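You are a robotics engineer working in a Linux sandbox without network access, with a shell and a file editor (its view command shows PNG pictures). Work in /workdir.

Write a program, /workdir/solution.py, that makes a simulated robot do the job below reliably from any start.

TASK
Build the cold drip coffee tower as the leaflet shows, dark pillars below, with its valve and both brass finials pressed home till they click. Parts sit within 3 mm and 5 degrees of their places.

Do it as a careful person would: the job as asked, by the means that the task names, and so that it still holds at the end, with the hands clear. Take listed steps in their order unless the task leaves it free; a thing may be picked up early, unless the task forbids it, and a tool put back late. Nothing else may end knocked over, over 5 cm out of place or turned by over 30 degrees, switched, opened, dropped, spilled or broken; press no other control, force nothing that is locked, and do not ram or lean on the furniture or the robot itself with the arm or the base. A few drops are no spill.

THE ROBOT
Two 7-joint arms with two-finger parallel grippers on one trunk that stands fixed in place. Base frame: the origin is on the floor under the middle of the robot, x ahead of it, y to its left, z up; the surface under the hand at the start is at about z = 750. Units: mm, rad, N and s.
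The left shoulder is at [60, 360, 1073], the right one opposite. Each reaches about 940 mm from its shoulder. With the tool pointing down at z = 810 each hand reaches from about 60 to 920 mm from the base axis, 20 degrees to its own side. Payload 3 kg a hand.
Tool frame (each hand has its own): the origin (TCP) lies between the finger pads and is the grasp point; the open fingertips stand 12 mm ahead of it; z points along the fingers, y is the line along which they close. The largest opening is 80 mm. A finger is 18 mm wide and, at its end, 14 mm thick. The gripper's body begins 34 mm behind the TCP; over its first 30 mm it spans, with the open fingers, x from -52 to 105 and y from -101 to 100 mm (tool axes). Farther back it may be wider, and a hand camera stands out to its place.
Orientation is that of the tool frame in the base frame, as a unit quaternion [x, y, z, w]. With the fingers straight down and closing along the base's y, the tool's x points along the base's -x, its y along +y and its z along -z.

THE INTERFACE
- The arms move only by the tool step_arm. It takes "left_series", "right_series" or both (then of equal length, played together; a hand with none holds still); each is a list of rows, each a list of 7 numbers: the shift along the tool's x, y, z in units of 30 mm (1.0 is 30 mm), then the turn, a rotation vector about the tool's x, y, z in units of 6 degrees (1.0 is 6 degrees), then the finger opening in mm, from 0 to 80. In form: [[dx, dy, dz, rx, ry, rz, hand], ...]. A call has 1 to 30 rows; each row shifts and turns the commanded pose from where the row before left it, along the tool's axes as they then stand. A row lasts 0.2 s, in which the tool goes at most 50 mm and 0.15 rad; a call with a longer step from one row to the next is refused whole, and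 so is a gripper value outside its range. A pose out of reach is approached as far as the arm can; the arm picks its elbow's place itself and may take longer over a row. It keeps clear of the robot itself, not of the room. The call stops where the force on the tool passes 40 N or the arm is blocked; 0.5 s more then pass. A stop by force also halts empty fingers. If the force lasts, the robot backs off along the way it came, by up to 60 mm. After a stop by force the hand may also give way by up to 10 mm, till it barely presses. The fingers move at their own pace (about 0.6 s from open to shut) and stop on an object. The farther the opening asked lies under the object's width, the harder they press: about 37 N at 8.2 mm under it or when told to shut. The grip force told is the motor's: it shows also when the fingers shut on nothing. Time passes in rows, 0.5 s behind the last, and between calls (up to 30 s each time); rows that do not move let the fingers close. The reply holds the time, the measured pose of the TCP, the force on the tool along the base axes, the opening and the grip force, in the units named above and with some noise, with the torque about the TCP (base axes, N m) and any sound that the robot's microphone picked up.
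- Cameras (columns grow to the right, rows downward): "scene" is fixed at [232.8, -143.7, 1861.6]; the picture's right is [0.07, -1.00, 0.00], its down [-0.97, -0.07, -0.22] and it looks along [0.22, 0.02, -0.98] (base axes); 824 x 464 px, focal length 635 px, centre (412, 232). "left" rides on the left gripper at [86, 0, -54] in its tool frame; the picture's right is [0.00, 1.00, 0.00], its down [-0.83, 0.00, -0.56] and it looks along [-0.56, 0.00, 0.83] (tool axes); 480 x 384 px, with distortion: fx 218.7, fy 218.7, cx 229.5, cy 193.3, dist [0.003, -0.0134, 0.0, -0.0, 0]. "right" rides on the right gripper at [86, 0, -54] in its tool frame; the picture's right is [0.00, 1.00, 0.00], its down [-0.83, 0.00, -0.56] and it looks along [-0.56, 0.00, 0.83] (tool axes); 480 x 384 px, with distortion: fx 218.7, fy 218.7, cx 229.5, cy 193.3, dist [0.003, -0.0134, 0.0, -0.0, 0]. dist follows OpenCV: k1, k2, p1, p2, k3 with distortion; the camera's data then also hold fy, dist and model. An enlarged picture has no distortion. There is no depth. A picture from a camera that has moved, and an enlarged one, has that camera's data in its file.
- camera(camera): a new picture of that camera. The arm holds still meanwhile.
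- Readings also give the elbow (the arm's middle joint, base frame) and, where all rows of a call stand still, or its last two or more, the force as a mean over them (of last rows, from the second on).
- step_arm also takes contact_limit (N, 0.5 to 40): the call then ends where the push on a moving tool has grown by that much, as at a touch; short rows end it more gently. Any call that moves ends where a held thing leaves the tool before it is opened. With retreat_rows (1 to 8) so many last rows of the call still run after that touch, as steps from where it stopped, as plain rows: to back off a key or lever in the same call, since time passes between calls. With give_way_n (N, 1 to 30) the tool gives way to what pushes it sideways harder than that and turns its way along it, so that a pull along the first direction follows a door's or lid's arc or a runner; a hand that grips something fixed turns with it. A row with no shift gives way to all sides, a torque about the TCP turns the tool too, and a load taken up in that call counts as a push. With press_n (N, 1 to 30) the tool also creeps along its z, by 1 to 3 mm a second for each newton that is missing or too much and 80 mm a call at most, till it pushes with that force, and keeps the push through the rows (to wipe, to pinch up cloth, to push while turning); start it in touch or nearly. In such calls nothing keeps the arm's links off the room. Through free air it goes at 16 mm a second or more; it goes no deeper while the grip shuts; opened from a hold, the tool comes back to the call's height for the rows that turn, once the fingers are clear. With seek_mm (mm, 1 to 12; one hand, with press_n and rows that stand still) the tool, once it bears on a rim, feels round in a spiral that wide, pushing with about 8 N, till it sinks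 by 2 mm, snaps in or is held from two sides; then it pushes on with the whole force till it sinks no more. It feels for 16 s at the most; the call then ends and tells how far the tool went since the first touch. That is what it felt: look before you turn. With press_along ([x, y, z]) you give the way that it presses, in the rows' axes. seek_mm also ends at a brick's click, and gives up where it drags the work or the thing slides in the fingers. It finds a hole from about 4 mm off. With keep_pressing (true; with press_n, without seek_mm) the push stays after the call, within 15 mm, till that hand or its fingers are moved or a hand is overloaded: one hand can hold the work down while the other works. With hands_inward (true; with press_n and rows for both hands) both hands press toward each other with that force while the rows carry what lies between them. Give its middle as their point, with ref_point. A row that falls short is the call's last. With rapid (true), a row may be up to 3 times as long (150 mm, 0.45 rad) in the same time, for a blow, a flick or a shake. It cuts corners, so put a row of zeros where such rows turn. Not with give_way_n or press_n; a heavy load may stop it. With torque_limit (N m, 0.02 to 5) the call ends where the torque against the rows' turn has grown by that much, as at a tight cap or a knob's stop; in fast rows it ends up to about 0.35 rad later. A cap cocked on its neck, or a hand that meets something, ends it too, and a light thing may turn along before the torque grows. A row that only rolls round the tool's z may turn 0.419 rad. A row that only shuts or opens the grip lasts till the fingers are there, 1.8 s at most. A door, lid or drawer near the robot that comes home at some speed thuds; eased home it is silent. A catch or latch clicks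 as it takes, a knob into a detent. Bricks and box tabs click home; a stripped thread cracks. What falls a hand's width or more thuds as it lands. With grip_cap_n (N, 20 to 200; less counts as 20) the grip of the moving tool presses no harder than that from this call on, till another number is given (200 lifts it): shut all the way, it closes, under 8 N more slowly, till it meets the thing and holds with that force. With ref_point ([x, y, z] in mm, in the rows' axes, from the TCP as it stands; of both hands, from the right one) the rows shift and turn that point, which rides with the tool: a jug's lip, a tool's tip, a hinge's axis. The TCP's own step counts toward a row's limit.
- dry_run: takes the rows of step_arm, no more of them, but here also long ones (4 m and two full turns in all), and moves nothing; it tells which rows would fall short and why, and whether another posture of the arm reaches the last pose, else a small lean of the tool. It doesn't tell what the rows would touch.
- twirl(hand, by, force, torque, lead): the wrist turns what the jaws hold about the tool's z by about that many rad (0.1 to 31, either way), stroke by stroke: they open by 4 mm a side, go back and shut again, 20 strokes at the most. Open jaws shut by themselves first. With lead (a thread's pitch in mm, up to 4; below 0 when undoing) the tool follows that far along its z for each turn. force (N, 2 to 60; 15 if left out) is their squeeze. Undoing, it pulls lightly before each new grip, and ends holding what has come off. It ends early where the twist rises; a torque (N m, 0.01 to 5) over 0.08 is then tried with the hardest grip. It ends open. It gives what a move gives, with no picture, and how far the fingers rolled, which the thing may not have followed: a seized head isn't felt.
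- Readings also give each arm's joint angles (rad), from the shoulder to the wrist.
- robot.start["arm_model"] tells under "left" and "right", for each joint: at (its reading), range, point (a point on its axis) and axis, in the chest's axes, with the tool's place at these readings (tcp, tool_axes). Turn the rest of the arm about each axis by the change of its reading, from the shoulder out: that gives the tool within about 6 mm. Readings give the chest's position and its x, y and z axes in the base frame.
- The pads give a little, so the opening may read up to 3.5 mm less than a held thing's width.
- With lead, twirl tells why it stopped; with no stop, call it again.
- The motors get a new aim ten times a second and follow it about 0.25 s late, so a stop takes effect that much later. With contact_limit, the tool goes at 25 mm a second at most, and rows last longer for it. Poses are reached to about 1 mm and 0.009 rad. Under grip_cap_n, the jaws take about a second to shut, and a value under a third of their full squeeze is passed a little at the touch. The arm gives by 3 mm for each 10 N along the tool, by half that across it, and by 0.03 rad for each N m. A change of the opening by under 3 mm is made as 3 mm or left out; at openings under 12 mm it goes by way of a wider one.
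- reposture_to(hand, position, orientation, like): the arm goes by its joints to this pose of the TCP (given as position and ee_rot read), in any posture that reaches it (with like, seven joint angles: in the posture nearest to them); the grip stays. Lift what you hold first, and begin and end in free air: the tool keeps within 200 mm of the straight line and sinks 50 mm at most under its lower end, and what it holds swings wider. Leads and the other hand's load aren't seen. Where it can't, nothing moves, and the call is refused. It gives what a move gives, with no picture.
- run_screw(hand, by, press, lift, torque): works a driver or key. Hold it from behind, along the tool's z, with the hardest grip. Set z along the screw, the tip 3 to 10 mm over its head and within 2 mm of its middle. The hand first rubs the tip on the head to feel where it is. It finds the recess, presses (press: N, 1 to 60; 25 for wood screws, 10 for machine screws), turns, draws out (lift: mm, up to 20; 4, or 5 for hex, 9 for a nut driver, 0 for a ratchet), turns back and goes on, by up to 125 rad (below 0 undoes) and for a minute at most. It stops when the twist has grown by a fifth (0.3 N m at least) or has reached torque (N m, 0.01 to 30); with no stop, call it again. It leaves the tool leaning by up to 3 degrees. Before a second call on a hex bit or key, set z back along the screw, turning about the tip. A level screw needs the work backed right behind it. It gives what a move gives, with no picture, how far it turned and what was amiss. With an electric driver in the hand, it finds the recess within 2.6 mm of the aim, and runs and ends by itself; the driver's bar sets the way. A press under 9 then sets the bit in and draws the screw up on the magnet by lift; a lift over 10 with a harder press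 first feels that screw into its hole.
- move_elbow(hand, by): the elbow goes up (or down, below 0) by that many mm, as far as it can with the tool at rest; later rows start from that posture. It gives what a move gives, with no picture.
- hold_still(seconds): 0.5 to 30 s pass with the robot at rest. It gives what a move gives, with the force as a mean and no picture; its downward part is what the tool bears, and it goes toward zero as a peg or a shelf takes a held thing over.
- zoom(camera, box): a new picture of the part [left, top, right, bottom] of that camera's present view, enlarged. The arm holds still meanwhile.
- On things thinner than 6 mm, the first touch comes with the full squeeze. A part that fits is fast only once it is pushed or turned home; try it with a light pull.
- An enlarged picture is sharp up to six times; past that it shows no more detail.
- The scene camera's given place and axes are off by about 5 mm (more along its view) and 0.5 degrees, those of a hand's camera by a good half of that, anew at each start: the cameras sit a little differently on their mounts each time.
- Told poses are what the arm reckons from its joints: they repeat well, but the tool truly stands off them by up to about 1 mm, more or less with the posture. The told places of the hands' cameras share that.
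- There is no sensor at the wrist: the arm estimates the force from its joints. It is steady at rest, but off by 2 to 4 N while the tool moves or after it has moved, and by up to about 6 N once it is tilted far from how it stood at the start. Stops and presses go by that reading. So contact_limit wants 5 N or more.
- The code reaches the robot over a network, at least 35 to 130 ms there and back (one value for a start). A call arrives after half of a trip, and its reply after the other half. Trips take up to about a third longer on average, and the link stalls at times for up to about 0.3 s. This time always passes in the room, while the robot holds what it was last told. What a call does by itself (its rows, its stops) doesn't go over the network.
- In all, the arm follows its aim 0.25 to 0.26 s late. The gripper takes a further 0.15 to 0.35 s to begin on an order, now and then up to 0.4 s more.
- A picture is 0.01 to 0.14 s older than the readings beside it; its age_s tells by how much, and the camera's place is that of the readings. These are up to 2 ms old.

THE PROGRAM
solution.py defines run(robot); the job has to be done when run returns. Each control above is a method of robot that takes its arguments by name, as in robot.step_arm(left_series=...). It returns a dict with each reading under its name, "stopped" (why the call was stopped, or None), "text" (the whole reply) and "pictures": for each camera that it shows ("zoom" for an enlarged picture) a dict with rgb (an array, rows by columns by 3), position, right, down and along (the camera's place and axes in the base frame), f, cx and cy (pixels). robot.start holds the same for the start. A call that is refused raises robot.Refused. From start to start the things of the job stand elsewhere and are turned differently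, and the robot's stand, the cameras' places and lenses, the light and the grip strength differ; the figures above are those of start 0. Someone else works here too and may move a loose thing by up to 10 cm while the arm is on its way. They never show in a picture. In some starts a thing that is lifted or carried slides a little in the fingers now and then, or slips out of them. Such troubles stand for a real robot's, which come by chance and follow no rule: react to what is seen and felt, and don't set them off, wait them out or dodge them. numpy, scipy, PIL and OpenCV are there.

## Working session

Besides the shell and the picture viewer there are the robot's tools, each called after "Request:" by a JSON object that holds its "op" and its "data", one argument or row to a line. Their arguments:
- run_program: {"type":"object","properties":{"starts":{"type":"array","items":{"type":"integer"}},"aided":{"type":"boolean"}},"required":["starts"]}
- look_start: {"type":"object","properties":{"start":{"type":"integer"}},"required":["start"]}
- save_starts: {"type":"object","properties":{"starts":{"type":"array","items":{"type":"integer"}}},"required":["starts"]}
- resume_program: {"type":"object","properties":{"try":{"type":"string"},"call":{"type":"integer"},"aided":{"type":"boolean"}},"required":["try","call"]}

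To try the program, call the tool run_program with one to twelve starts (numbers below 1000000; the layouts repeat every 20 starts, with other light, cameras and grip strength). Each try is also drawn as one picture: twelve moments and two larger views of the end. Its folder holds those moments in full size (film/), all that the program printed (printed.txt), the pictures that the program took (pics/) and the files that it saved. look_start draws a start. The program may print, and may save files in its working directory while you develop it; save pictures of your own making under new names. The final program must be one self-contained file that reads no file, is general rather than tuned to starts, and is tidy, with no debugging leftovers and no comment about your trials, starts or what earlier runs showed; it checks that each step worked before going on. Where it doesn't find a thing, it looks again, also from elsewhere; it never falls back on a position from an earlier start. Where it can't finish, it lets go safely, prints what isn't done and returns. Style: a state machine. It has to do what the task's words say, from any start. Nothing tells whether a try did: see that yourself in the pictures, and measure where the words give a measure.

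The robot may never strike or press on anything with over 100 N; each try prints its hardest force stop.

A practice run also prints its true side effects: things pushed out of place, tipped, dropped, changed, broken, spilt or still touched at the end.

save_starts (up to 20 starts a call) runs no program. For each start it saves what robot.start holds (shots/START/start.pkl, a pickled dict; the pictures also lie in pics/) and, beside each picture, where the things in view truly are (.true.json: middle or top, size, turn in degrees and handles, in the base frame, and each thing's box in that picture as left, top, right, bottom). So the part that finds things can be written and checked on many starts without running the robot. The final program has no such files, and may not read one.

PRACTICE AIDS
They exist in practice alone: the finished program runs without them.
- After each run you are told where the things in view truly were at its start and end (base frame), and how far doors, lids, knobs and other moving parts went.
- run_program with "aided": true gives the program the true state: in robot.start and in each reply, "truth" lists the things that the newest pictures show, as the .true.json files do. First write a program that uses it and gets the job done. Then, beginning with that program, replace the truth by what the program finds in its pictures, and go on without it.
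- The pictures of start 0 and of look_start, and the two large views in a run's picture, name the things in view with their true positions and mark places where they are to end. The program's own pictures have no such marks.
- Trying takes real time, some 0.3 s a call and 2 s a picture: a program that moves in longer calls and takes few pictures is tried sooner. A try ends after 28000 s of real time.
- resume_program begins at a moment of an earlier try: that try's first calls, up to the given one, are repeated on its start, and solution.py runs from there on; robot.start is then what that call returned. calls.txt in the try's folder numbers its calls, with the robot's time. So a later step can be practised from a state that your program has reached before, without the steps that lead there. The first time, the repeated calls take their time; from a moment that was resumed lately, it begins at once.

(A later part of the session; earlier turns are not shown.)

```bash
cd /workdir && cat p_geo.py p_kit.py p_steps.py
```

```text
from enum import Enum, auto
from itertools import product
from operator import itemgetter
from typing import NamedTuple

import cv2
import numpy as np
from scipy.spatial.distance import cdist
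from scipy.spatial.transform import Rotation

UP = np.array([0.0, 0.0, 1.0])


# --------------------------------------------------------------------------
# Frames
# --------------------------------------------------------------------------

def frame(place=(0, 0, 0), turn=(0, 0, 0)):
    """A 4x4 frame from a place and a rotation vector or matrix."""
    result = np.eye(4)
    turn = np.asarray(turn, float)
    result[:3, :3] = turn if turn.ndim == 2 else Rotation.from_rotvec(turn).as_matrix()
    result[:3, 3] = place
    return result


def inverse(pose):
    return frame(-pose[:3, :3].T @ pose[:3, 3], pose[:3, :3].T)


def carry(pose, points):
    return np.asarray(points, float) @ pose[:3, :3].T + pose[:3, 3]


def lowest(pose, points):
    return carry(pose, points)[:, 2].min()


def shifted(pose, by):
    return frame(by) @ pose


def turn_of(pose):
    return Rotation.from_matrix(pose[:3, :3]).as_rotvec()


def yaw_of(pose):
    return np.arctan2(pose[1, 0], pose[0, 0])


def tilt_of(pose):
    return np.degrees(np.arccos(np.clip(pose[2, 2], -1, 1)))


def unit(vectors):
    return vectors / np.maximum(np.linalg.norm(vectors, axis=-1, keepdims=True), 1e-9)


def yaws(*degrees):
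    """Turns about the vertical, as rotation vectors."""
    return np.radians(degrees)[:, None] * UP


def wrapped(angle, period=2 * np.pi):
    return (angle + period / 2) % period - period / 2


# --------------------------------------------------------------------------
# Solids: each tells its outline as seen from an eye, and what it hides
# --------------------------------------------------------------------------

def circle(radius, z, step, at=(0, 0)):
    count = int(np.clip(2 * np.pi * radius / step, 12, 120))
    angles = (np.arange(count) + 0.5) * 2 * np.pi / count
    out = np.stack([np.cos(angles), np.sin(angles), 0 * angles], 1)
    return out * radius + [at[0], at[1], z], np.cross(UP, out), out


def line(start, end, step):
    start, end = np.asarray(start, float), np.asarray(end, float)
    count = max(1, int(np.linalg.norm(end - start) / step))
    along = (np.arange(count)[:, None] + 0.5) / count
    return start + along * (end - start), np.tile(unit(end - start), (count, 1))


class Turned:
    """A turned solid. Its profile runs from the axis at the bottom outward and round to the top."""

    def __init__(self, stuff, profile, at=(0, 0)):
        self.stuff = stuff
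        self.profile = np.array(profile, float)
        self.at = np.array([at[0], at[1], 0.0])
        self.run = np.diff(self.profile, axis=0)
        self.normals = unit(self.run[:, ::-1] * [1, -1])

    def outline(self, eye, step):
        """Yields points, tangents, the outward normals, and a weight."""
        eye = eye - self.at
        for k in range(1, len(self.profile) - 1):
            radius, z = self.profile[k]
            before, after = self.normals[k - 1], self.normals[k]
            convex = before[0] * after[1] - before[1] * after[0] > 0
            points, tangents, out = circle(radius, z, step)
            facing = [np.sum((out * n[0] + UP * n[1]) * (eye - points), 1) > 0 for n in (before, after)]
            normals = unit(out * (before + after)[0] + UP * (before + after)[1])
            if convex:
                rim = facing[0] ^ facing[1]
                yield points[rim] + self.at, tangents[rim], normals[rim], 1.0
            if before @ after < 0.75 and convex:
                crease = facing[0] & facing[1]
                yield points[crease] + self.at, tangents[crease], normals[crease], 0.4
        reach, bearing = np.hypot(eye[0], eye[1]), np.arctan2(eye[1], eye[0])
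        for low, high, normal in zip(self.profile, self.profile[1:], self.normals):
            if normal[0] < 0.3 or np.linalg.norm(high - low) < 2:
                continue
            cosine = (normal @ low - normal[1] * eye[2]) / max(normal[0] * reach, 1e-6)
            if abs(cosine) < 1:
                for angle in bearing + np.arccos(cosine) * np.array([-1, 1]):
                    out = np.array([np.cos(angle), np.sin(angle), 0])
                    points, tangents = line(out * low[0] + UP * low[1], out * high[0] + UP * high[1], step)
                    yield points + self.at, tangents, np.tile(out * normal[0] + UP * normal[1], (len(points), 1)), 1.0

    def hides(self, points, eye):
        start, way = points - self.at, eye - points
        hidden = np.zeros(len(points), bool)
        flat_way, flat_start = np.sum(way[:, :2] ** 2, 1), np.sum(start[:, :2] ** 2, 1)
        mixed = np.sum(way[:, :2] * start[:, :2], 1)
        with np.errstate(all="ignore"):
            for (r0, z0), (r1, z1) in zip(self.profile, self.profile[1:]):
                if z0 == z1:
                    t = (z0 - start[:, 2]) / way[:, 2]
                    radius = np.sqrt(flat_start + 2 * mixed * t + flat_way * t * t)
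                    hidden |= (t > 0) & (t < 1) & ((radius - r0) * (radius - r1) <= 0)
                    continue
                slope = (r1 - r0) / (z1 - z0)
                here, rate = r0 + slope * (start[:, 2] - z0), slope * way[:, 2]
                a, b, c = flat_way - rate ** 2, mixed - here * rate, flat_start - here ** 2
                for sign in (-1, 1):
                    t = (-b + sign * np.sqrt(b * b - a * c)) / a
                    z = start[:, 2] + t * way[:, 2]
                    hidden |= (t > 0) & (t < 1) & ((z - z0) * (z - z1) <= 0)
        return hidden

    def skin(self, step):
        """Yields points of the surface with their normals."""
        for low, high, normal in zip(self.profile, self.profile[1:], self.normals):
            if np.linalg.norm(high - low) > 2:
                for radius, z in line(low, high, step)[0]:
                    points, _, out = circle(radius, z, step)
                    yield points + self.at, out * normal[0] + UP * normal[1]


class Board:
    """A block with upright round holes, given as (x, radius)."""

    def __init__(self, stuff, low, high, holes=()):
        self.stuff, self.holes = stuff, holes
        self.low, self.high = np.array(low, float), np.array(high, float)

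    def outline(self, eye, step):
        ends = np.array([self.low, self.high])
        for axis in range(3):
            one, two = (axis + 1) % 3, (axis + 2) % 3
            for i, j in ((0, 0), (0, 1), (1, 0), (1, 1)):
                edge, normal = ends.copy(), np.zeros(3)
                edge[:, one], edge[:, two] = ends[i, one], ends[j, two]
                normal[one], normal[two] = 2 * i - 1, 2 * j - 1
                faces = int(np.sum(normal * (eye - edge[0]) > 0))
                if faces:
                    points, tangents = line(*edge, 2 * step)
                    yield points, tangents, np.tile(unit(normal), (len(points), 1)), 1.0 if faces == 1 else 0.4
        for x, radius in self.holes:
            for z, side in ((self.low[2], -1), (self.high[2], 1)):
                points, tangents, out = circle(radius, z, step, (x, 0))
                yield points, tangents, unit(UP * side - out), 1.0

    def hides(self, points, eye):
        way = eye - points
        way[np.abs(way) < 1e-9] = 1e-9
        cuts = np.stack([(self.low - points) / way, (self.high - points) / way])
        enter, leave = np.maximum(cuts.min(0).max(1), 0), np.minimum(cuts.max(0).min(1), 1)
        hidden = enter < leave
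        for x, radius in self.holes:
            inside = [np.linalg.norm((points + way * t[:, None])[:, :2] - [x, 0], axis=1) < radius
                      for t in (enter, leave)]
            hidden &= ~(inside[0] & inside[1])
        return hidden

    def skin(self, step):
        x, y = np.meshgrid(*(np.arange(self.low[k] + 3, self.high[k] - 2, 2 * step) for k in (0, 1)))
        solid = np.ones(x.shape, bool)
        for at, radius in self.holes:
            solid &= np.hypot(x - at, y) > radius + 2
        for z, side in ((self.low[2], -1), (self.high[2], 1)):
            points = np.stack([x[solid], y[solid], np.full(solid.sum(), z)], 1)
            yield points, np.tile(UP * side, (len(points), 1))


class Bands:
    """The painted bands of a clear glass, given as (radius, lower edge, upper edge)."""

    def __init__(self, stuff, bands):
        self.stuff, self.bands = stuff, bands

    def outline(self, eye, step):
        for radius, low, high in self.bands:
            for z, side in ((low, -1), (high, 1)):
                points, tangents, out = circle(radius, z, 1.5 * step)
                broad = np.abs(np.sum(out * unit(eye - points), 1)) > 0.15
                yield points[broad], tangents[broad], np.tile(UP * side, (broad.sum(), 1)), 1.0

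    def hides(self, points, eye):
        return np.zeros(len(points), bool)

    def skin(self, step):
        for radius, low, high in self.bands:
            if high - low > 2:
                points, _, out = circle(radius, (low + high) / 2, step)
                yield points, out


class Shape:
    """A part, made of solids, with its origin in the middle of its underside. Clear glass shows no outline."""

    def __init__(self, *solids):
        self.solids = [solid for solid in solids if solid.stuff != "glass"]
        self.bulk = np.concatenate([points for solid in solids for points, _ in solid.skin(4)])
        self.middle, self.length = UP * self.bulk[:, 2].mean(), np.ptp(self.bulk, axis=0).max()

    def on_side(self, propped):
        """The pose in which the shape lies over the origin with its top toward x, and one end propped up by so much."""
        poses = [frame(turn=(0, tilt, 0)) @ frame(-self.middle) for tilt in np.radians(np.arange(80, 101))]
        pose = max(poses, key=lambda pose: lowest(pose, self.bulk))
        pose = frame(turn=(0, propped / self.length, 0)) @ pose
        return shifted(pose, -UP * lowest(pose, self.bulk))

    def turned(self, pose, turns):
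        """The pose turned about the shape's middle by each of these rotation vectors."""
        middle = carry(pose, self.middle)
        return [frame(middle, turn) @ frame(-middle) @ pose for turn in turns]

    def hides(self, pose, points, eye):
        back = inverse(pose)
        points, eye = carry(back, points), carry(back, eye)
        return np.any([solid.hides(points, eye) for solid in self.solids], 0)

    def outline(self, pose, eye, step, others=()):
        """The visible edges: points, tangents, outward normals, weights and stuffs."""
        own_eye = carry(inverse(pose), eye)
        pieces = [(*piece, solid.stuff) for solid in self.solids for piece in solid.outline(own_eye, step)]
        points, tangents, normals = (np.concatenate([p[k] for p in pieces]) @ pose[:3, :3].T for k in range(3))
        points += pose[:3, 3]
        weights, stuffs = (np.concatenate([np.full(len(p[0]), p[k]) for p in pieces]) for k in (3, 4))
        seen = np.ones(len(points), bool)
        for shape, place in ((self, pose), *others):
            seen &= ~shape.hides(place, points + 0.15 * normals, eye)
        return points[seen], tangents[seen], normals[seen], weights[seen], stuffs[seen]

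    def face(self, pose, eye):
        """The points on the surface of the main solid that the eye sees."""
        pieces = list(self.solids[0].skin(2))
        points = carry(pose, np.concatenate([p[0] for p in pieces]))
        normals = np.concatenate([p[1] for p in pieces]) @ pose[:3, :3].T
        facing = np.sum(normals * unit(eye - points), 1) > 0.3
        return points[facing & ~self.hides(pose, points + 0.3 * normals, eye)]


# --------------------------------------------------------------------------
# The kit (mm)
# --------------------------------------------------------------------------

PEG_X = 62.0

# How each stuff stands out from a grey ground, as logarithms: brightness, red over green, green over blue.
COLOURS = {
    "wood": ((-1.4, 0.1, 0.0), (-0.25, 0.45, 0.4)),
    "pale": ((-0.5, -0.02, 0.13), (0.15, 0.25, 0.45)),
    "brass": ((-1.0, 0.05, 0.5), (0.1, 0.45, 1.5)),
    "white": ((-0.2, -0.06, -0.06), (0.5, 0.06, 0.08)),
    "steel": ((-0.75, -0.06, -0.06), (0.2, 0.06, 0.08)),
    "black": ((-1.8, -0.08, -0.08), (-0.85, 0.08, 0.08)),
    "blue": ((-1.0, -0.3, -0.35), (-0.2, -0.03, -0.05)),
    "paint": ((-1.2, 0.0, 0.0), (-0.15, 0.35, 0.25)),
}


def peg(low, high, x=0.0):
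    return Turned("brass", [(3.9, low), (3.9, high - 1.15), (2.75, high), (0, high)], (x, 0))


def pillar(stuff, length):
    return Shape(Turned(stuff, [(0, 0), (11, 0), (11, 9), (9.5, 12), (9.5, length - 12), (11, length - 9),
                                (11, length), (0, length)]), peg(length, length + 24))


FOOT = Shape(Board("wood", (-87.7, -55.7, 3), (87.7, 55.7, 15)),
             Turned("brass", [(33, 15), (33, 22), (31, 22), (29.5, 20.3), (29.5, 15)]),
             peg(15, 32, -PEG_X), peg(15, 32, PEG_X))
DECK = Shape(Board("wood", (-76, -28.5, 0), (76, 28.5, 10), [(-PEG_X, 4.4), (0, 21.5), (PEG_X, 4.4)]))
DARK = pillar("wood", 92)
PALE = pillar("pale", 72)
CARAFE = Shape(Bands("paint", [(29.1, 14.2, 15.8), (29.1, 26.2, 27.8), (29.1, 38.2, 39.8), (23.1, 60.3, 63.3)]),
               Turned("glass", [(29, 0), (29, 48), (23, 56), (23, 64)]))
CYLINDER = Shape(Bands("paint", [(21.1, 3, 6), (25.1, 14.4, 17.6), (21.1, 52.1, 55.1)]),
                 Turned("glass", [(21, 0), (21, 14), (25, 14), (25, 18), (21, 18), (21, 56)]))
TANK = Shape(Bands("blue", [(31.1, 30.2, 31.8), (31.1, 40.2, 41.8), (31.1, 50.2, 51.8), (31.1, 58.2, 61.3)]),
             Turned("brass", [(0, 3), (7.9, 3), (7.9, 18), (6, 18), (3.8, 15.5), (3.8, 4), (0, 4)]),
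             Turned("glass", [(21, 0), (21, 14), (31, 14), (31, 62)]))
CATCHER = Shape(Turned("black", [(4.7, 0), (19, 0), (19, 7), (25, 7), (25, 16), (22, 16), (4.7, 2), (4.7, 0)]))
FILTER = Shape(Turned("steel", [(0, 0), (18, 0), (18, 40), (21, 40), (21, 49), (16.6, 49), (16.6, 2), (0, 2)]))
SPREADER = Shape(Turned("white", [(0, 0), (15.5, 0), (15.5, 7), (21, 7), (21, 16), (18, 16), (18, 7),
                                  (14.1, 7), (14.1, 2), (0, 2)]))
FINIAL = Shape(Turned("brass", [(0, 0), (10, 0), (10, 3), (8.3, 5.5), (10.5, 10.5), (10.5, 20), (9, 22.6),
                                (4.2, 27), (0, 27)]))
VALVE = Shape(Turned("brass", [(0, 0), (3.45, 0), (3.45, 66), (6.9, 66), (7.85, 67), (7.85, 85), (6.85, 86), (0, 86)]))
COVER = Shape(Turned("wood", [(8.6, 0), (27, 0), (27, 7), (31, 7), (31, 10), (14, 13), (14, 23), (8.6, 23), (8.6, 0)]))


class Kind(NamedTuple):
    """A sort of part, and how the fingers take it: at what height, over what width, how far off its middle.

    A part that can fall over has a side_hold, for when it lies. rest is how high over the table it waits."""
    name: str
    shape: Shape
    hold: float
    width: float
    side_hold: float = None
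    aside: float = 0.0
    rest: float = 4.0


class Step(NamedTuple):
    """A step of the leaflet: where the part sits over the foot, how far it goes in, and which steps guide it."""
    kind: Kind
    x: float
    z: float
    depth: float
    guides: tuple = ()
    clicks: bool = False


foot = Kind("foot", FOOT, 0, 0, rest=0)
carafe = Kind("carafe", CARAFE, 32.5, 58, 32.5)
catcher = Kind("drip catcher", CATCHER, 20.5, 50)
dark = Kind("dark pillar", DARK, 90, 22, 82)
deck = Kind("deck", DECK, 13, 56.3, aside=47.9, rest=11)
cylinder = Kind("brew cylinder", CYLINDER, 44, 42, 44)
sieve = Kind("coffee filter", FILTER, 53.5, 42, 47)
spreader = Kind("drip spreader", SPREADER, 20.5, 42)
pale = Kind("pale pillar", PALE, 70, 22, 63)
finial = Kind("finial", FINIAL, 21, 21, 18.5)
tank = Kind("water tank", TANK, 52, 62, 48)
valve = Kind("valve", VALVE, 79, 15.7, 77)
cover = Kind("tank cover", COVER, 26, 28)
BOARDS = foot, deck

STEPS = (
    Step(foot, 0, 0, 0),
    Step(carafe, 0, 15.7, 7),
    Step(catcher, 0, 72.7, 7, (1,)),
    Step(dark, PEG_X, 15.7, 17),
    Step(dark, -PEG_X, 15.7, 17),
    Step(deck, 0, 108, 24, (3, 4)),
    Step(cylinder, 0, 104, 14),
    Step(sieve, 0, 120, 40, (6,)),
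    Step(spreader, 0, 162, 7, (7,)),
    Step(pale, PEG_X, 118, 14, (3,)),
    Step(pale, -PEG_X, 118, 14, (4,)),
    Step(deck, 0, 190.5, 24, (9, 10)),
    Step(finial, PEG_X, 200.5, 14, (9,), clicks=True),
    Step(finial, -PEG_X, 200.5, 14, (10,), clicks=True),
    Step(tank, 0, 186.5, 14),
    Step(valve, 0, 189.8, 14.7, (14,), clicks=True),
    Step(cover, 0, 241.2, 35, (14, 15)),
)


class Part:
    """A part of the kit, with its pose as last seen."""

    def __init__(self, kind, pose):
        self.kind, self.shape, self.pose = kind, kind.shape, pose

    def seen_at(self, pose):
        """Takes a new pose. How a lying part is rolled cannot be seen, so its y axis is kept level."""
        self.pose = pose
        if self.lies:
            axis = pose[:3, 2]
            across = unit(np.cross(UP, axis))
            self.pose = frame(self.place, np.column_stack([np.cross(across, axis), across, axis]))

    @property
    def place(self):
        return self.pose[:3, 3]

    @property
    def middle(self):
        return carry(self.pose, self.shape.middle)

    @property
    def lies(self):
        return bool(self.kind.side_hold) and tilt_of(self.pose) > 25

    @property
    def bulk(self):
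        return carry(self.pose, self.shape.bulk)

    def clashes(self, other):
        """Whether one of the two stands within the other, seen from above."""
        gaps = [np.linalg.norm(a.bulk[:, :2] - b.middle[:2], axis=1).min() for a, b in ((self, other), (other, self))]
        return min(gaps) < 6 or np.linalg.norm((self.middle - other.middle)[:2]) < 20

    def hides(self, other, eye):
        return self.shape.hides(self.pose, other.middle[None], eye)[0]
```

```bash
cd /workdir && cat p_vis.py p_arm.py
```

```text
# --------------------------------------------------------------------------
# Seeing: the outlines of the kit's shapes are matched to the edges in pictures
# --------------------------------------------------------------------------

class View:
    """A picture with the frame of the camera that took it."""

    def __init__(self, picture, mount):
        left, _, right = np.linalg.svd(np.stack([picture[k] for k in ("right", "down", "along")], 1))
        self.told = frame(picture["position"], left @ right)
        self.remount(mount)
        self.f = picture["f"]
        self.centre = np.array([picture["cx"], picture["cy"]]) - 0.5
        self.rgb = cv2.GaussianBlur(picture["rgb"].astype(np.float32), (0, 0), 0.8)
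        self.size = np.array(self.rgb.shape[1::-1])
        red, green, blue = np.moveaxis(self.rgb, 2, 0)
        self.tones = np.dstack([red + green + blue + 45, 3.5 * (green - blue), 3.5 * (red - green)])

    def remount(self, mount):
        self.pose = self.told @ mount
        self.eye = self.pose[:3, 3]

    def local(self, points):
        return (points - self.eye) @ self.pose[:3, :3]

    def project(self, points):
        local = self.local(points)
        return local[..., :2] / np.maximum(local[..., 2:], 1) * self.f + self.centre

    def shows(self, pixels, margin=3):
        return np.all((pixels >= margin) & (pixels <= self.size - 1 - margin), -1)

    def grain(self, point):
        """The width of a pixel at this point."""
        return max(self.local(point)[2], 20) / self.f

    def colour(self, points):
        """The typical colour at these points, as logarithms: brightness, red over green, green over blue."""
        pixels = self.project(points)
        columns, rows = pixels[self.shows(pixels)].round().astype(int).T
        if len(rows) < 5:
            return np.full(3, np.nan)
        red, green, blue = np.log(np.median(self.rgb[rows, columns], 0) + 8)
        return np.array([green, red - green, green - blue])

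    def across(self, points, tangents):
        """Where edges lie in the picture, and the directions square to them."""
        pixels = self.project(points)
        return pixels, unit(self.project(points + 0.1 * tangents) - pixels)[:, ::-1] * [1, -1]

    def find_edges(self, points, tangents, reach):
        """For each model edge: how far off (mm) the picture's edge is, its strength, and the way it lies."""
        pixels, normals = self.across(points, tangents)
        local = self.local(points)
        ways = np.column_stack([normals, -np.sum(normals * local[:, :2], 1) / local[:, 2]]) @ self.pose[:3, :3].T
        grain = local[:, 2] / self.f
        span = int(np.clip(reach / np.median(grain), 2, 40)) + 3
        steps = np.arange(-span, span + 1)
        lines = pixels[:, None] + steps[:, None] * normals[:, None]
        along = 1.5 * normals[:, None, ::-1] * [1, -1]
        tones = sum(cv2.remap(self.tones, (lines + k * along).astype(np.float32), None, cv2.INTER_LINEAR,
                              borderMode=cv2.BORDER_REPLICATE) for k in (-1, 0, 1)) / 3
        slope = np.linalg.norm(tones[:, 2:] - tones[:, :-2], axis=2)
        before, here, after = slope[:, :-2], slope[:, 1:-1], slope[:, 2:]
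        contrast = here / tones[:, 2:-2, 0]
        near = np.exp(-0.5 * (steps[2:-2] / (0.7 * (span - 2))) ** 2)
        merit = np.where((here >= before) & (here > after), np.sqrt(contrast) * near, 0)
        best = np.arange(len(points)), merit.argmax(1)
        bend = np.minimum(before[best] - 2 * here[best] + after[best], -1e-9)
        offset = steps[2:-2][best[1]] + np.clip(0.5 * (before[best] - after[best]) / bend, -0.5, 0.5)
        strength = np.where(merit[best] > 0, contrast[best], 0)
        return offset * grain, np.clip((strength - 0.02) / 0.06, 0, 1), ways


def stitch(tiles):
    """One picture from three by three enlarged ones."""
    f = tiles[4]["f"]
    size = np.array(tiles[4]["rgb"].shape[1::-1])
    centre = np.array([tiles[4]["cx"], tiles[4]["cy"]]) + size
    canvas = np.zeros((3 * size[1], 3 * size[0], 3), np.uint8)
    for tile in tiles:
        scale = f / tile["f"]
        shift = centre - 0.5 - scale * (np.array([tile["cx"], tile["cy"]]) - 0.5)
        warp = np.column_stack([scale * np.eye(2), shift])
        covered = cv2.warpAffine(np.ones(size[::-1], np.uint8), warp, canvas.shape[1::-1], flags=cv2.INTER_NEAREST)
        warped = cv2.warpAffine(tile["rgb"], warp, canvas.shape[1::-1], borderMode=cv2.BORDER_REPLICATE)
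        canvas[covered > 0] = warped[covered > 0]
    return {**tiles[4], "rgb": canvas, "cx": centre[0], "cy": centre[1]}


def edge_matches(view, shape, pose, reach, others=()):
    """Points of the outline, the ways square to it, the offsets to the picture's edges, weights, and the fit."""
    grain = view.grain(pose[:3, 3])
    points, tangents, _, weights, _ = shape.outline(pose, view.eye, max(0.8, 5 * grain), others)
    shown = view.shows(view.project(points), 5)
    if shown.sum() < 12:
        return np.zeros((0, 3)), np.zeros((0, 3)), np.zeros(0), np.zeros(0), 0.0
    points, tangents, weights = points[shown], tangents[shown], weights[shown]
    offsets, strength, ways = view.find_edges(points, tangents, reach)
    close = strength / (1 + (offsets / (0.25 + grain)) ** 4)
    trust = weights * strength / (1 + (offsets / (0.35 * reach + 0.5 * grain)) ** 2)
    return points, ways, offsets, trust, float(np.average(close, weights=weights))


def settle(views, shape, pose, slack, others=(), reaches=(2.5, 1.5, 1.0, 0.6, 0.6), prior=None, axes=np.eye(3)):
    """Moves a shape till its outline lies on the pictures' edges; returns its pose and how well it fits (0..1).

    slack tells how far it may be from the prior pose: three shifts (mm) and three turns (rad) along the axes."""
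    prior = pose if prior is None else prior
    both = np.kron(np.eye(2), axes)
    stiffness = both @ np.diag(1 / np.maximum(slack, 1e-4) ** 2) @ both.T
    fit = 0.0
    for reach in reaches:
        strayed = np.r_[pose[:3, 3] - prior[:3, 3], turn_of(pose @ inverse(prior))]
        matrix, pull, fits = stiffness.copy(), -stiffness @ strayed, []
        for view in views:
            points, ways, offsets, trust, fit = edge_matches(view, shape, pose, reach, others)
            rows = np.hstack([ways, np.cross(points - pose[:3, 3], ways)])
            matrix += 4 * rows.T @ (rows * trust[:, None])
            pull += 4 * rows.T @ (trust * offsets)
            fits.append(fit)
        step, fit = np.linalg.solve(matrix, pull), float(np.mean(fits))
        pose = frame(pose[:3, 3] + step[:3], frame(turn=step[3:])[:3, :3] @ pose[:3, :3])
    return pose, fit


def edge_maps(view, blur):
    """How clearly an edge of each of eight directions passes by each pixel."""
    tones = cv2.GaussianBlur(view.tones, (0, 0), 0.7)
    dx, dy = (cv2.Sobel(tones, cv2.CV_32F, k, 1 - k) / (4 * tones[..., :1]) for k in (1, 0))
    xx, xy, yy = np.sum(dx * dx, 2), np.sum(dx * dy, 2), np.sum(dy * dy, 2)
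    power = np.sqrt(xx + yy)
    angle = 0.5 * np.arctan2(2 * xy, xx - yy)
    clear = np.clip((power - 0.02) / 0.08, 0, 1) * (power / (cv2.dilate(power, np.ones((3, 3))) + 1e-6)) ** 4
    size = 2 * int(round(blur)) + 1
    spread = cv2.getStructuringElement(cv2.MORPH_ELLIPSE, (size, size))
    maps = []
    for k in range(8):
        aligned = clear * np.cos(angle - k * np.pi / 8) ** 8
        maps.append(cv2.GaussianBlur(cv2.dilate(aligned.astype(np.float32), spread), (0, 0), 0.3 + 0.5 * blur))
    maps = np.array(maps)
    return maps - 0.7 * cv2.GaussianBlur(maps.mean(0), (0, 0), 3 + 2 * blur)


def sweep(view, maps, shape, pose, shifts, others=(), most=160):
    """How well the shape's outline meets edges when it is moved by each of the shifts."""
    step = max(2.0, 4 * view.grain(pose[:3, 3]))
    points, tangents, _, weights, _ = shape.outline(pose, view.eye, step, others)
    if len(points) < 8:
        return np.zeros(len(shifts))
    keep = np.linspace(0, len(points) - 1, min(most, len(points))).astype(int)
    points, weights = points[keep], weights[keep]
    normals = view.across(points, tangents[keep])[1]
    bins = np.round(np.arctan2(normals[:, 1], normals[:, 0]) * 8 / np.pi).astype(int) % 8
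    pixels = view.project(points + shifts[:, None])
    shown = view.shows(pixels)
    columns, rows = np.moveaxis(np.clip(pixels + 0.5, 0, view.size - 1).astype(int), 2, 0)
    return (maps[bins, rows, columns] * shown) @ weights / np.maximum(shown @ weights, 0.7 * weights.sum())


def grid(reach, step, axes=np.eye(3)[:2]):
    """Shifts within a square, along two axes."""
    ticks = np.arange(-np.floor(reach / step), np.floor(reach / step) + 1) * step
    return np.stack(np.meshgrid(ticks, ticks), -1).reshape(-1, 2) @ axes


def locate(view, shape, poses, shifts, step, others=()):
    """The pose, among these poses moved by these shifts, whose outline meets the most edges."""
    maps = edge_maps(view, 0.6 * step / view.grain(poses[0][:3, 3]))
    scores = np.array([sweep(view, maps, shape, pose, shifts, others) for pose in poses])
    which, shift = np.unravel_index(scores.argmax(), scores.shape)
    return shifted(poses[which], shifts[shift])


def match(view, shape, poses, reach, slack, others=()):
    """Finds a shape that is within reach of one of the poses, at that height; returns its pose and its fit."""
    step = max(0.7, reach / 25, view.grain(poses[0][:3, 3]))
    return settle([view], shape, locate(view, shape, poses, grid(reach, step), step, others), slack, others)


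def match_deep(view, shape, poses, slack, others=()):
    """As match, for a shape that may also be nearer to the camera or farther from it."""
    nearer = unit(view.eye - poses[0][:3, 3])
    return max((match(view, shape, [shifted(pose, nearer * depth) for pose in poses], 16, slack, others)
                for depth in range(-16, 17, 4)), key=itemgetter(1))


def exposure(view, shape, pose, others):
    """The share of a shape's outline that is in the picture and not behind other things."""
    whole, bare = (shape.outline(pose, view.eye, 2, things)[0] for things in ((), others))
    return view.shows(view.project(bare)).sum() / max(len(whole), 1)


def match_tilted(view, shape, pose, slack, others=()):
    """As match_deep, for a shape that may also be tilted; it has to be well in view and rest at the same level."""
    def swayed(start, by):
        return [start, *shape.turned(start, circle(by, 0, max(9, by / 3))[0] / shape.length)]

    def best_of(*matches):
        return max([(pose, 0.0)] + [(found, fit) for found, fit in matches if exposure(view, shape, found, others) > 0.6
                                    and abs(lowest(found, shape.bulk) - lowest(pose, shape.bulk)) < 11],
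                   key=itemgetter(1))

    best = best_of(match_deep(view, shape, swayed(pose, 8), slack, others),
                   *(match(view, shape, swayed(pose, by), 16, slack, others) for by in range(8, 81, 8)))
    return best_of(best, match_deep(view, shape, swayed(best[0], 5), slack, others))


def calibrate(views, shape, seen, level):
    """Finds how the camera truly sits on its mount, from where its views show a shape that stands on the table.

    Returns the shape's true pose, the mount, and how well the worst view fits them."""
    pose, mount = frame((*seen[0][:2, 3], level), UP * yaw_of(seen[0])), np.eye(4)
    stiffness = 1 / np.array([50, 50, 0.5, 0.003, 0.003, 1, 4, 4, 6, 0.01, 0.01, 0.01]) ** 2
    for reach in (1.0, 1.5, 1.0, 0.6, 0.6):
        strayed = np.r_[0, 0, pose[2, 3] - level, np.cross(UP, pose[:3, 2])[:2], 0, mount[:3, 3], turn_of(mount)]
        matrix, pull, fits = np.diag(stiffness), -stiffness * strayed, []
        for view, start in zip(views, seen):
            points, ways, offsets, trust, fit = edge_matches(view, shape, start, reach)
            offsets = offsets + np.sum(ways * (points - carry(pose @ inverse(start), points)), 1)
            own = ways @ view.pose[:3, :3]
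            rows = np.hstack([ways, np.cross(points - pose[:3, 3], ways), -own, -np.cross(view.local(points), own)])
            matrix += rows.T @ (rows * trust[:, None])
            pull += rows.T @ (trust * offsets)
            fits.append(fit)
        step = np.linalg.solve(matrix, pull)
        pose = frame(pose[:3, 3] + step[:3], frame(turn=step[3:6])[:3, :3] @ pose[:3, :3])
        mount = mount @ frame(step[6:9], step[9:])
        for view in views:
            view.remount(mount)
        seen = [settle([view], shape, pose, [1, 1, 1, 0.002, 0.002, 0.002])[0] for view in views]
    return pose, mount, min(fits)


def likeness(view, shape, pose):
    """How well the colour at this pose suits the shape (0..1)."""
    bulk, middle = carry(pose, shape.bulk), carry(pose, shape.middle)
    ground = circle(np.linalg.norm((bulk - middle)[:, :2], axis=1).max() + 10, bulk[:, 2].min(), 3, middle)[0]
    colour = view.colour(shape.face(pose, view.eye)) - view.colour(ground)
    off = (colour - np.clip(colour, *COLOURS[shape.solids[0].stuff])) / [0.3, 0.15, 0.2]
    return float(np.nan_to_num(1 / (1 + off @ off)))


def scan(view, shape, stances, cells, cell, maps):
    """The likeliest poses of a shape that rests in one of the stances in one of the square cells, with their merits."""
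    shifts, peaks = grid(cell / 2, cell / 32), []
    for place in cells:
        poses = [shifted(stance, place) for stance in stances]
        scores = np.array([sweep(view, maps, shape, pose, shifts, most=100) for pose in poses])
        for _ in range(2):
            which, shift = np.unravel_index(scores.argmax(), scores.shape)
            peaks.append((scores[which, shift], shifted(poses[which], shifts[shift])))
            scores[:, np.linalg.norm(shifts - shifts[shift], axis=1) < 25] = 0
    tried, slack = [], [9, 9, 4, 0, 0, 0.1]
    for _, pose in sorted(peaks, key=lambda peak: -peak[0]):
        if len(tried) < 10 and all(np.linalg.norm(pose[:3, 3] - place) > 12 for place in tried):
            tried.append(pose[:3, 3])
            found, fit = settle([view], shape, pose, slack, reaches=(4, 2.5, 1.5, 1.0, 1.0))
            for beside in [shifted(found, by) for by in circle(3, 0, 9)[0][::2] if 0.4 < fit < 0.85]:
                again = settle([view], shape, beside, slack, reaches=(2, 1.5, 1.0, 1.0))
                found, fit = max((found, fit), again, key=itemgetter(1))
            sight = carry(found, shape.middle) - view.eye
            yield fit * likeness(view, shape, found), shifted(found, sight * (pose - found)[2, 3] / sight[2])


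# --------------------------------------------------------------------------
# The arms
# --------------------------------------------------------------------------

WRIST_BACK, WRIST_SIDE = 207.0, 88.0
NEAREST_WRIST, FARTHEST_WRIST = 234.0, 715.0
FARTHEST_ACROSS, OTHER_ARM_LEVEL = 310.0, 960.0
MOST_WINDING = 1.7
FINGERTIP, PALM = 12.0, -34.0
GIVE = 0.55  # mm that the commanded pose runs ahead for each newton of a press

# The gripper's body, box, camera and wrist, as blocks in the tool frame, and their outermost corners.
BODY = np.array([((-21, -102, -150), (21, 102, PALM)), ((-52, -18, -85), (-20, 18, -38)),
                 ((20, -14, -100), (105, 14, -35)), ((-46, -46, -250), (46, 46, -100))])
BODY_CORNERS = np.array([(0, -102, PALM), (0, 102, PALM), (-52, 0, -38), (105, 0, -35), (-46, 0, -150)])
FINGER_CORNERS = np.array([(-9, 0, FINGERTIP), (9, 0, FINGERTIP)])


class Halted(Exception):
    """A move through free air was stopped."""


def attitude(yaw, lean=0.0):
    """The tool's axes with the fingers down, turned about the vertical and with the wrist leaning that way."""
    return Rotation.from_euler("ZY", [yaw, np.pi + lean]).as_matrix()


def heading(tool):
    return np.arctan2(-tool[0, 1], tool[1, 1])


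def finger_blocks(opening):
    blocks = []
    for side in (-1, 1):
        for half, inner, outer, back, front in ((9, 0, 14, -5, FINGERTIP), (10, 9, 21, -12, -5), (11, 9, 27, PALM, -12)):
            low, high = sorted(side * (opening / 2 + np.array([inner, outer])))
            blocks.append(((-half, low, back), (half, high, front)))
    return np.array(blocks, float)


def raised(tool, level, load=0.0):
    """The pose, raised till the gripper and a load that hangs so far under the grasp point are over the level."""
    bottom = min(lowest(tool, BODY_CORNERS), lowest(tool, FINGER_CORNERS), tool[2, 3] - load)
    return shifted(tool, UP * max(0, level - bottom))


def clearance(tool, blocks, points):
    """How near blocks of the gripper come to the points on their way straight down to this pose; negative within."""
    points = points[np.linalg.norm(points[:, :2] - tool[:2, 3], axis=1) < 240]
    swept = np.concatenate([points - UP * rise for rise in range(0, 240, 20)])
    local = carry(inverse(tool), swept[swept[:, 2] > tool[2, 3] - 80])
    gaps = np.concatenate([np.maximum(low - local, local - high) for low, high in blocks])
    return (np.linalg.norm(np.maximum(gaps, 0), axis=1) + np.minimum(gaps.max(1), 0)).min(initial=100)


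class Hand:
    """One arm, with its gripper and its camera."""

    def __init__(self, robot, side):
        self.robot, self.side = robot, side
        self.sign = 1 if side == "left" else -1
        self.shoulder = np.add(robot.start["chest position"], robot.start["arm_model"][side]["point"][0])
        self.clicked = False
        self.note(robot.start)
        self.plain_joints = self.joints
        self.aim, self.opening = self.pose, 80.0
        self.lens = robot.start["pictures"][side]
        self.size = np.array(self.lens["rgb"].shape[1::-1])
        self.mount = np.eye(4)
        self.camera = inverse(self.pose) @ View(self.lens, self.mount).told

    def note(self, reply):
        self.pose = frame(reply[self.side + "_position"], Rotation.from_quat(reply[self.side + "_ee_rot"]).as_matrix())
        self.force = np.array(reply[self.side + "_force"])
        self.width, self.joints = reply[self.side + "_width"], reply[self.side + "_joint angles"]
        sounds = " ".join(line for line in reply["text"].splitlines() if line.startswith("heard"))
        self.clicked = self.clicked or "snap" in sounds or "click" in sounds

    def bearing(self, tool):
        way = tool[:3, 3] - self.shoulder
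        return np.arctan2(way[1], way[0])

    def twist(self, tool):
        """How far the last joint is turned from the middle of its range."""
        return wrapped(heading(tool) - self.bearing(tool) + self.sign * np.pi / 4)

    def reaches(self, tool):
        """Whether the arm gets to this pose in its plain posture, and clear of the other arm at its rest."""
        flange = tool[:3, 3] - WRIST_BACK * tool[:3, 2]
        toward = self.shoulder - flange
        wrist = flange + WRIST_SIDE * unit(toward - (toward @ tool[:3, 2]) * tool[:3, 2])
        across = max(-self.sign * tool[1, 3], -self.sign * flange[1]) + np.clip(tool[2, 3] - OTHER_ARM_LEVEL, 0, 100)
        return (NEAREST_WRIST < np.linalg.norm(wrist - self.shoulder) < FARTHEST_WRIST
                and abs(self.twist(tool)) < 2.5 and across < FARTHEST_ACROSS)

    def between(self, start, end, pace):
        """Poses on the straight line to the end; the wrist turns the way that stays within its range."""
        spin = self.twist(end) - self.twist(start) + self.bearing(end) - self.bearing(start)
        rest = turn_of(frame(turn=-UP * spin) @ end @ inverse(start))
        way = end[:3, 3] - start[:3, 3]
        count = int(np.ceil(max(np.linalg.norm(way) / pace, (abs(spin) + np.linalg.norm(rest)) / 0.12, 1)))
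        for share in np.arange(1, count + 1) / count:
            turn = frame(turn=UP * spin * share) @ frame(turn=rest * share) @ start
            yield frame(start[:3, 3] + way * share, turn[:3, :3])

    def serves(self, tool, above):
        """Whether the arm reaches all the way between a pose and one above it."""
        return all(self.reaches(pose) for pose in np.linspace(tool, above, 5))

    def row(self, step=np.eye(4)):
        return [*map(float, np.r_[step[:3, 3] / 30, np.degrees(turn_of(step)) / 6, self.opening])]

    def send(self, rows, **options):
        reply = self.robot.step_arm(**{self.side + "_series": rows}, **options)
        self.note(reply)
        return reply["stopped"]

    def go(self, *targets, pace=40.0, **options):
        """Moves through the targets by so many mm a row; returns why it was stopped, or None."""
        path = [self.aim]
        for target in targets:
            if len(path) == 1 or not np.allclose(path[-1], target):
                path += self.between(path[-1], target, pace)
        for first in range(0, len(path) - 1, 30):
            leg = path[first:first + 31]
            stopped = self.send([self.row(inverse(a) @ b) for a, b in zip(leg, leg[1:])], **options)
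            strayed = inverse(leg[-1]) @ self.pose
            if stopped or np.linalg.norm(strayed[:3, 3]) > 9 or np.linalg.norm(turn_of(strayed)) > 0.06:
                log('   STRAYED', strayed[:3, 3], turn_of(strayed), self.force, self.pose[:3, 3]) if not stopped else 0  #DEV
                self.aim = self.pose
                return stopped or "the arm fell short"
        self.aim = path[-1] @ frame(0.3 * strayed[:3, 3], 0.3 * turn_of(strayed)) if pace > 20 else path[-1]
        return None

    def move(self, *targets, **options):
        """A move that should meet nothing."""
        stopped = self.go(*targets, **options)
        if stopped:
            raise Halted(stopped)

    def travel(self, target, level, load=0.0):
        """Rises over a level, crosses, and comes down to the target."""
        corners = [raised(pose, level, load) for pose in (self.aim, target)]
        way = inverse(self.aim) @ target
        direct = np.linalg.norm((target - self.aim)[:2, 3]) < 10 and np.linalg.norm(turn_of(way)) < 0.2
        self.move(*([] if direct else corners), target, pace=35)

    def descend(self, target, level, load=0.0):
        """As travel, but comes down slowly and stops at a touch."""
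        self.travel(raised(target, level, load), level, load)
        self.move(target, pace=10, contact_limit=12)

    def unwind(self, level):
        """Brings an arm whose shoulder has wound up back to its plain posture, high over the table."""
        if max(abs(self.joints[0]), abs(self.joints[2])) > MOST_WINDING:
            log('UNWIND', self.joints)  #DEV
            place = [540.0, self.sign * 340.0, 1200.0]
            self.travel(frame(place, attitude(0)), level)
            self.note(self.robot.reposture_to(hand=self.side, position=place, orientation=[0.0, 1.0, 0.0, 0.0],
                                              like=self.plain_joints))
            self.aim = self.pose
            log('UNWOUND', self.joints, self.pose[:3, 3])  #DEV

    def settle_aim(self):
        """Takes the measured place as the commanded one; right whenever the tool is free of load."""
        self.aim = frame(self.pose[:3, 3], self.aim[:3, :3])

    def grip(self, opening):
        self.opening = float(np.clip(opening, 0, 80))
        self.send([self.row()])

    def press(self, force):
        """Presses straight down, and takes the load off again."""
        down = -UP @ self.pose[:3, :3]
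        if not self.send([self.row()] * 10, press_n=force, press_along=[float(v) for v in down]):
            self.send([self.row(frame(-down * GIVE * max(self.force[2], 0) / 3))] * 3)
        self.aim = self.pose

    def fingers(self):
        """The fingers as a shape with its pose, for what they hide."""
        return Shape(*(Board("finger", *block) for block in finger_blocks(self.width))), self.pose

    def zoom(self, corner, size):
        box = [int(round(edge)) for edge in (*corner, *(corner + size))]
        return self.robot.zoom(camera=self.side, box=box)["pictures"]["zoom"]

    def view_of(self, picture):
        view = View(picture, self.mount)
        self.pose = view.told @ inverse(self.camera)
        return view

    def look(self, points, margin):
        """An enlarged picture of the points, with so many mm round them."""
        local = carry(inverse(self.pose @ self.camera @ self.mount), points)
        depth = np.maximum(local[:, 2:], 30)
        pixels = local[:, :2] / depth * self.lens["f"] + [self.lens["cx"], self.lens["cy"]]
        border = margin * self.lens["f"] / depth
        low, high = np.clip((pixels - border).min(0), 0, self.size), np.clip((pixels + border).max(0), 0, self.size)
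        size = self.size * max(1 / 6, *((high - low) / self.size))
        return self.view_of(self.zoom(np.clip((low + high - size) / 2, 0, self.size - size), size))

    def panorama(self):
        """The whole view, three times enlarged, put together from nine pictures."""
        tiles = [self.zoom(self.size * [column, row] / 3, self.size / 3) for row in range(3) for column in range(3)]
        return self.view_of(stitch(tiles))
```

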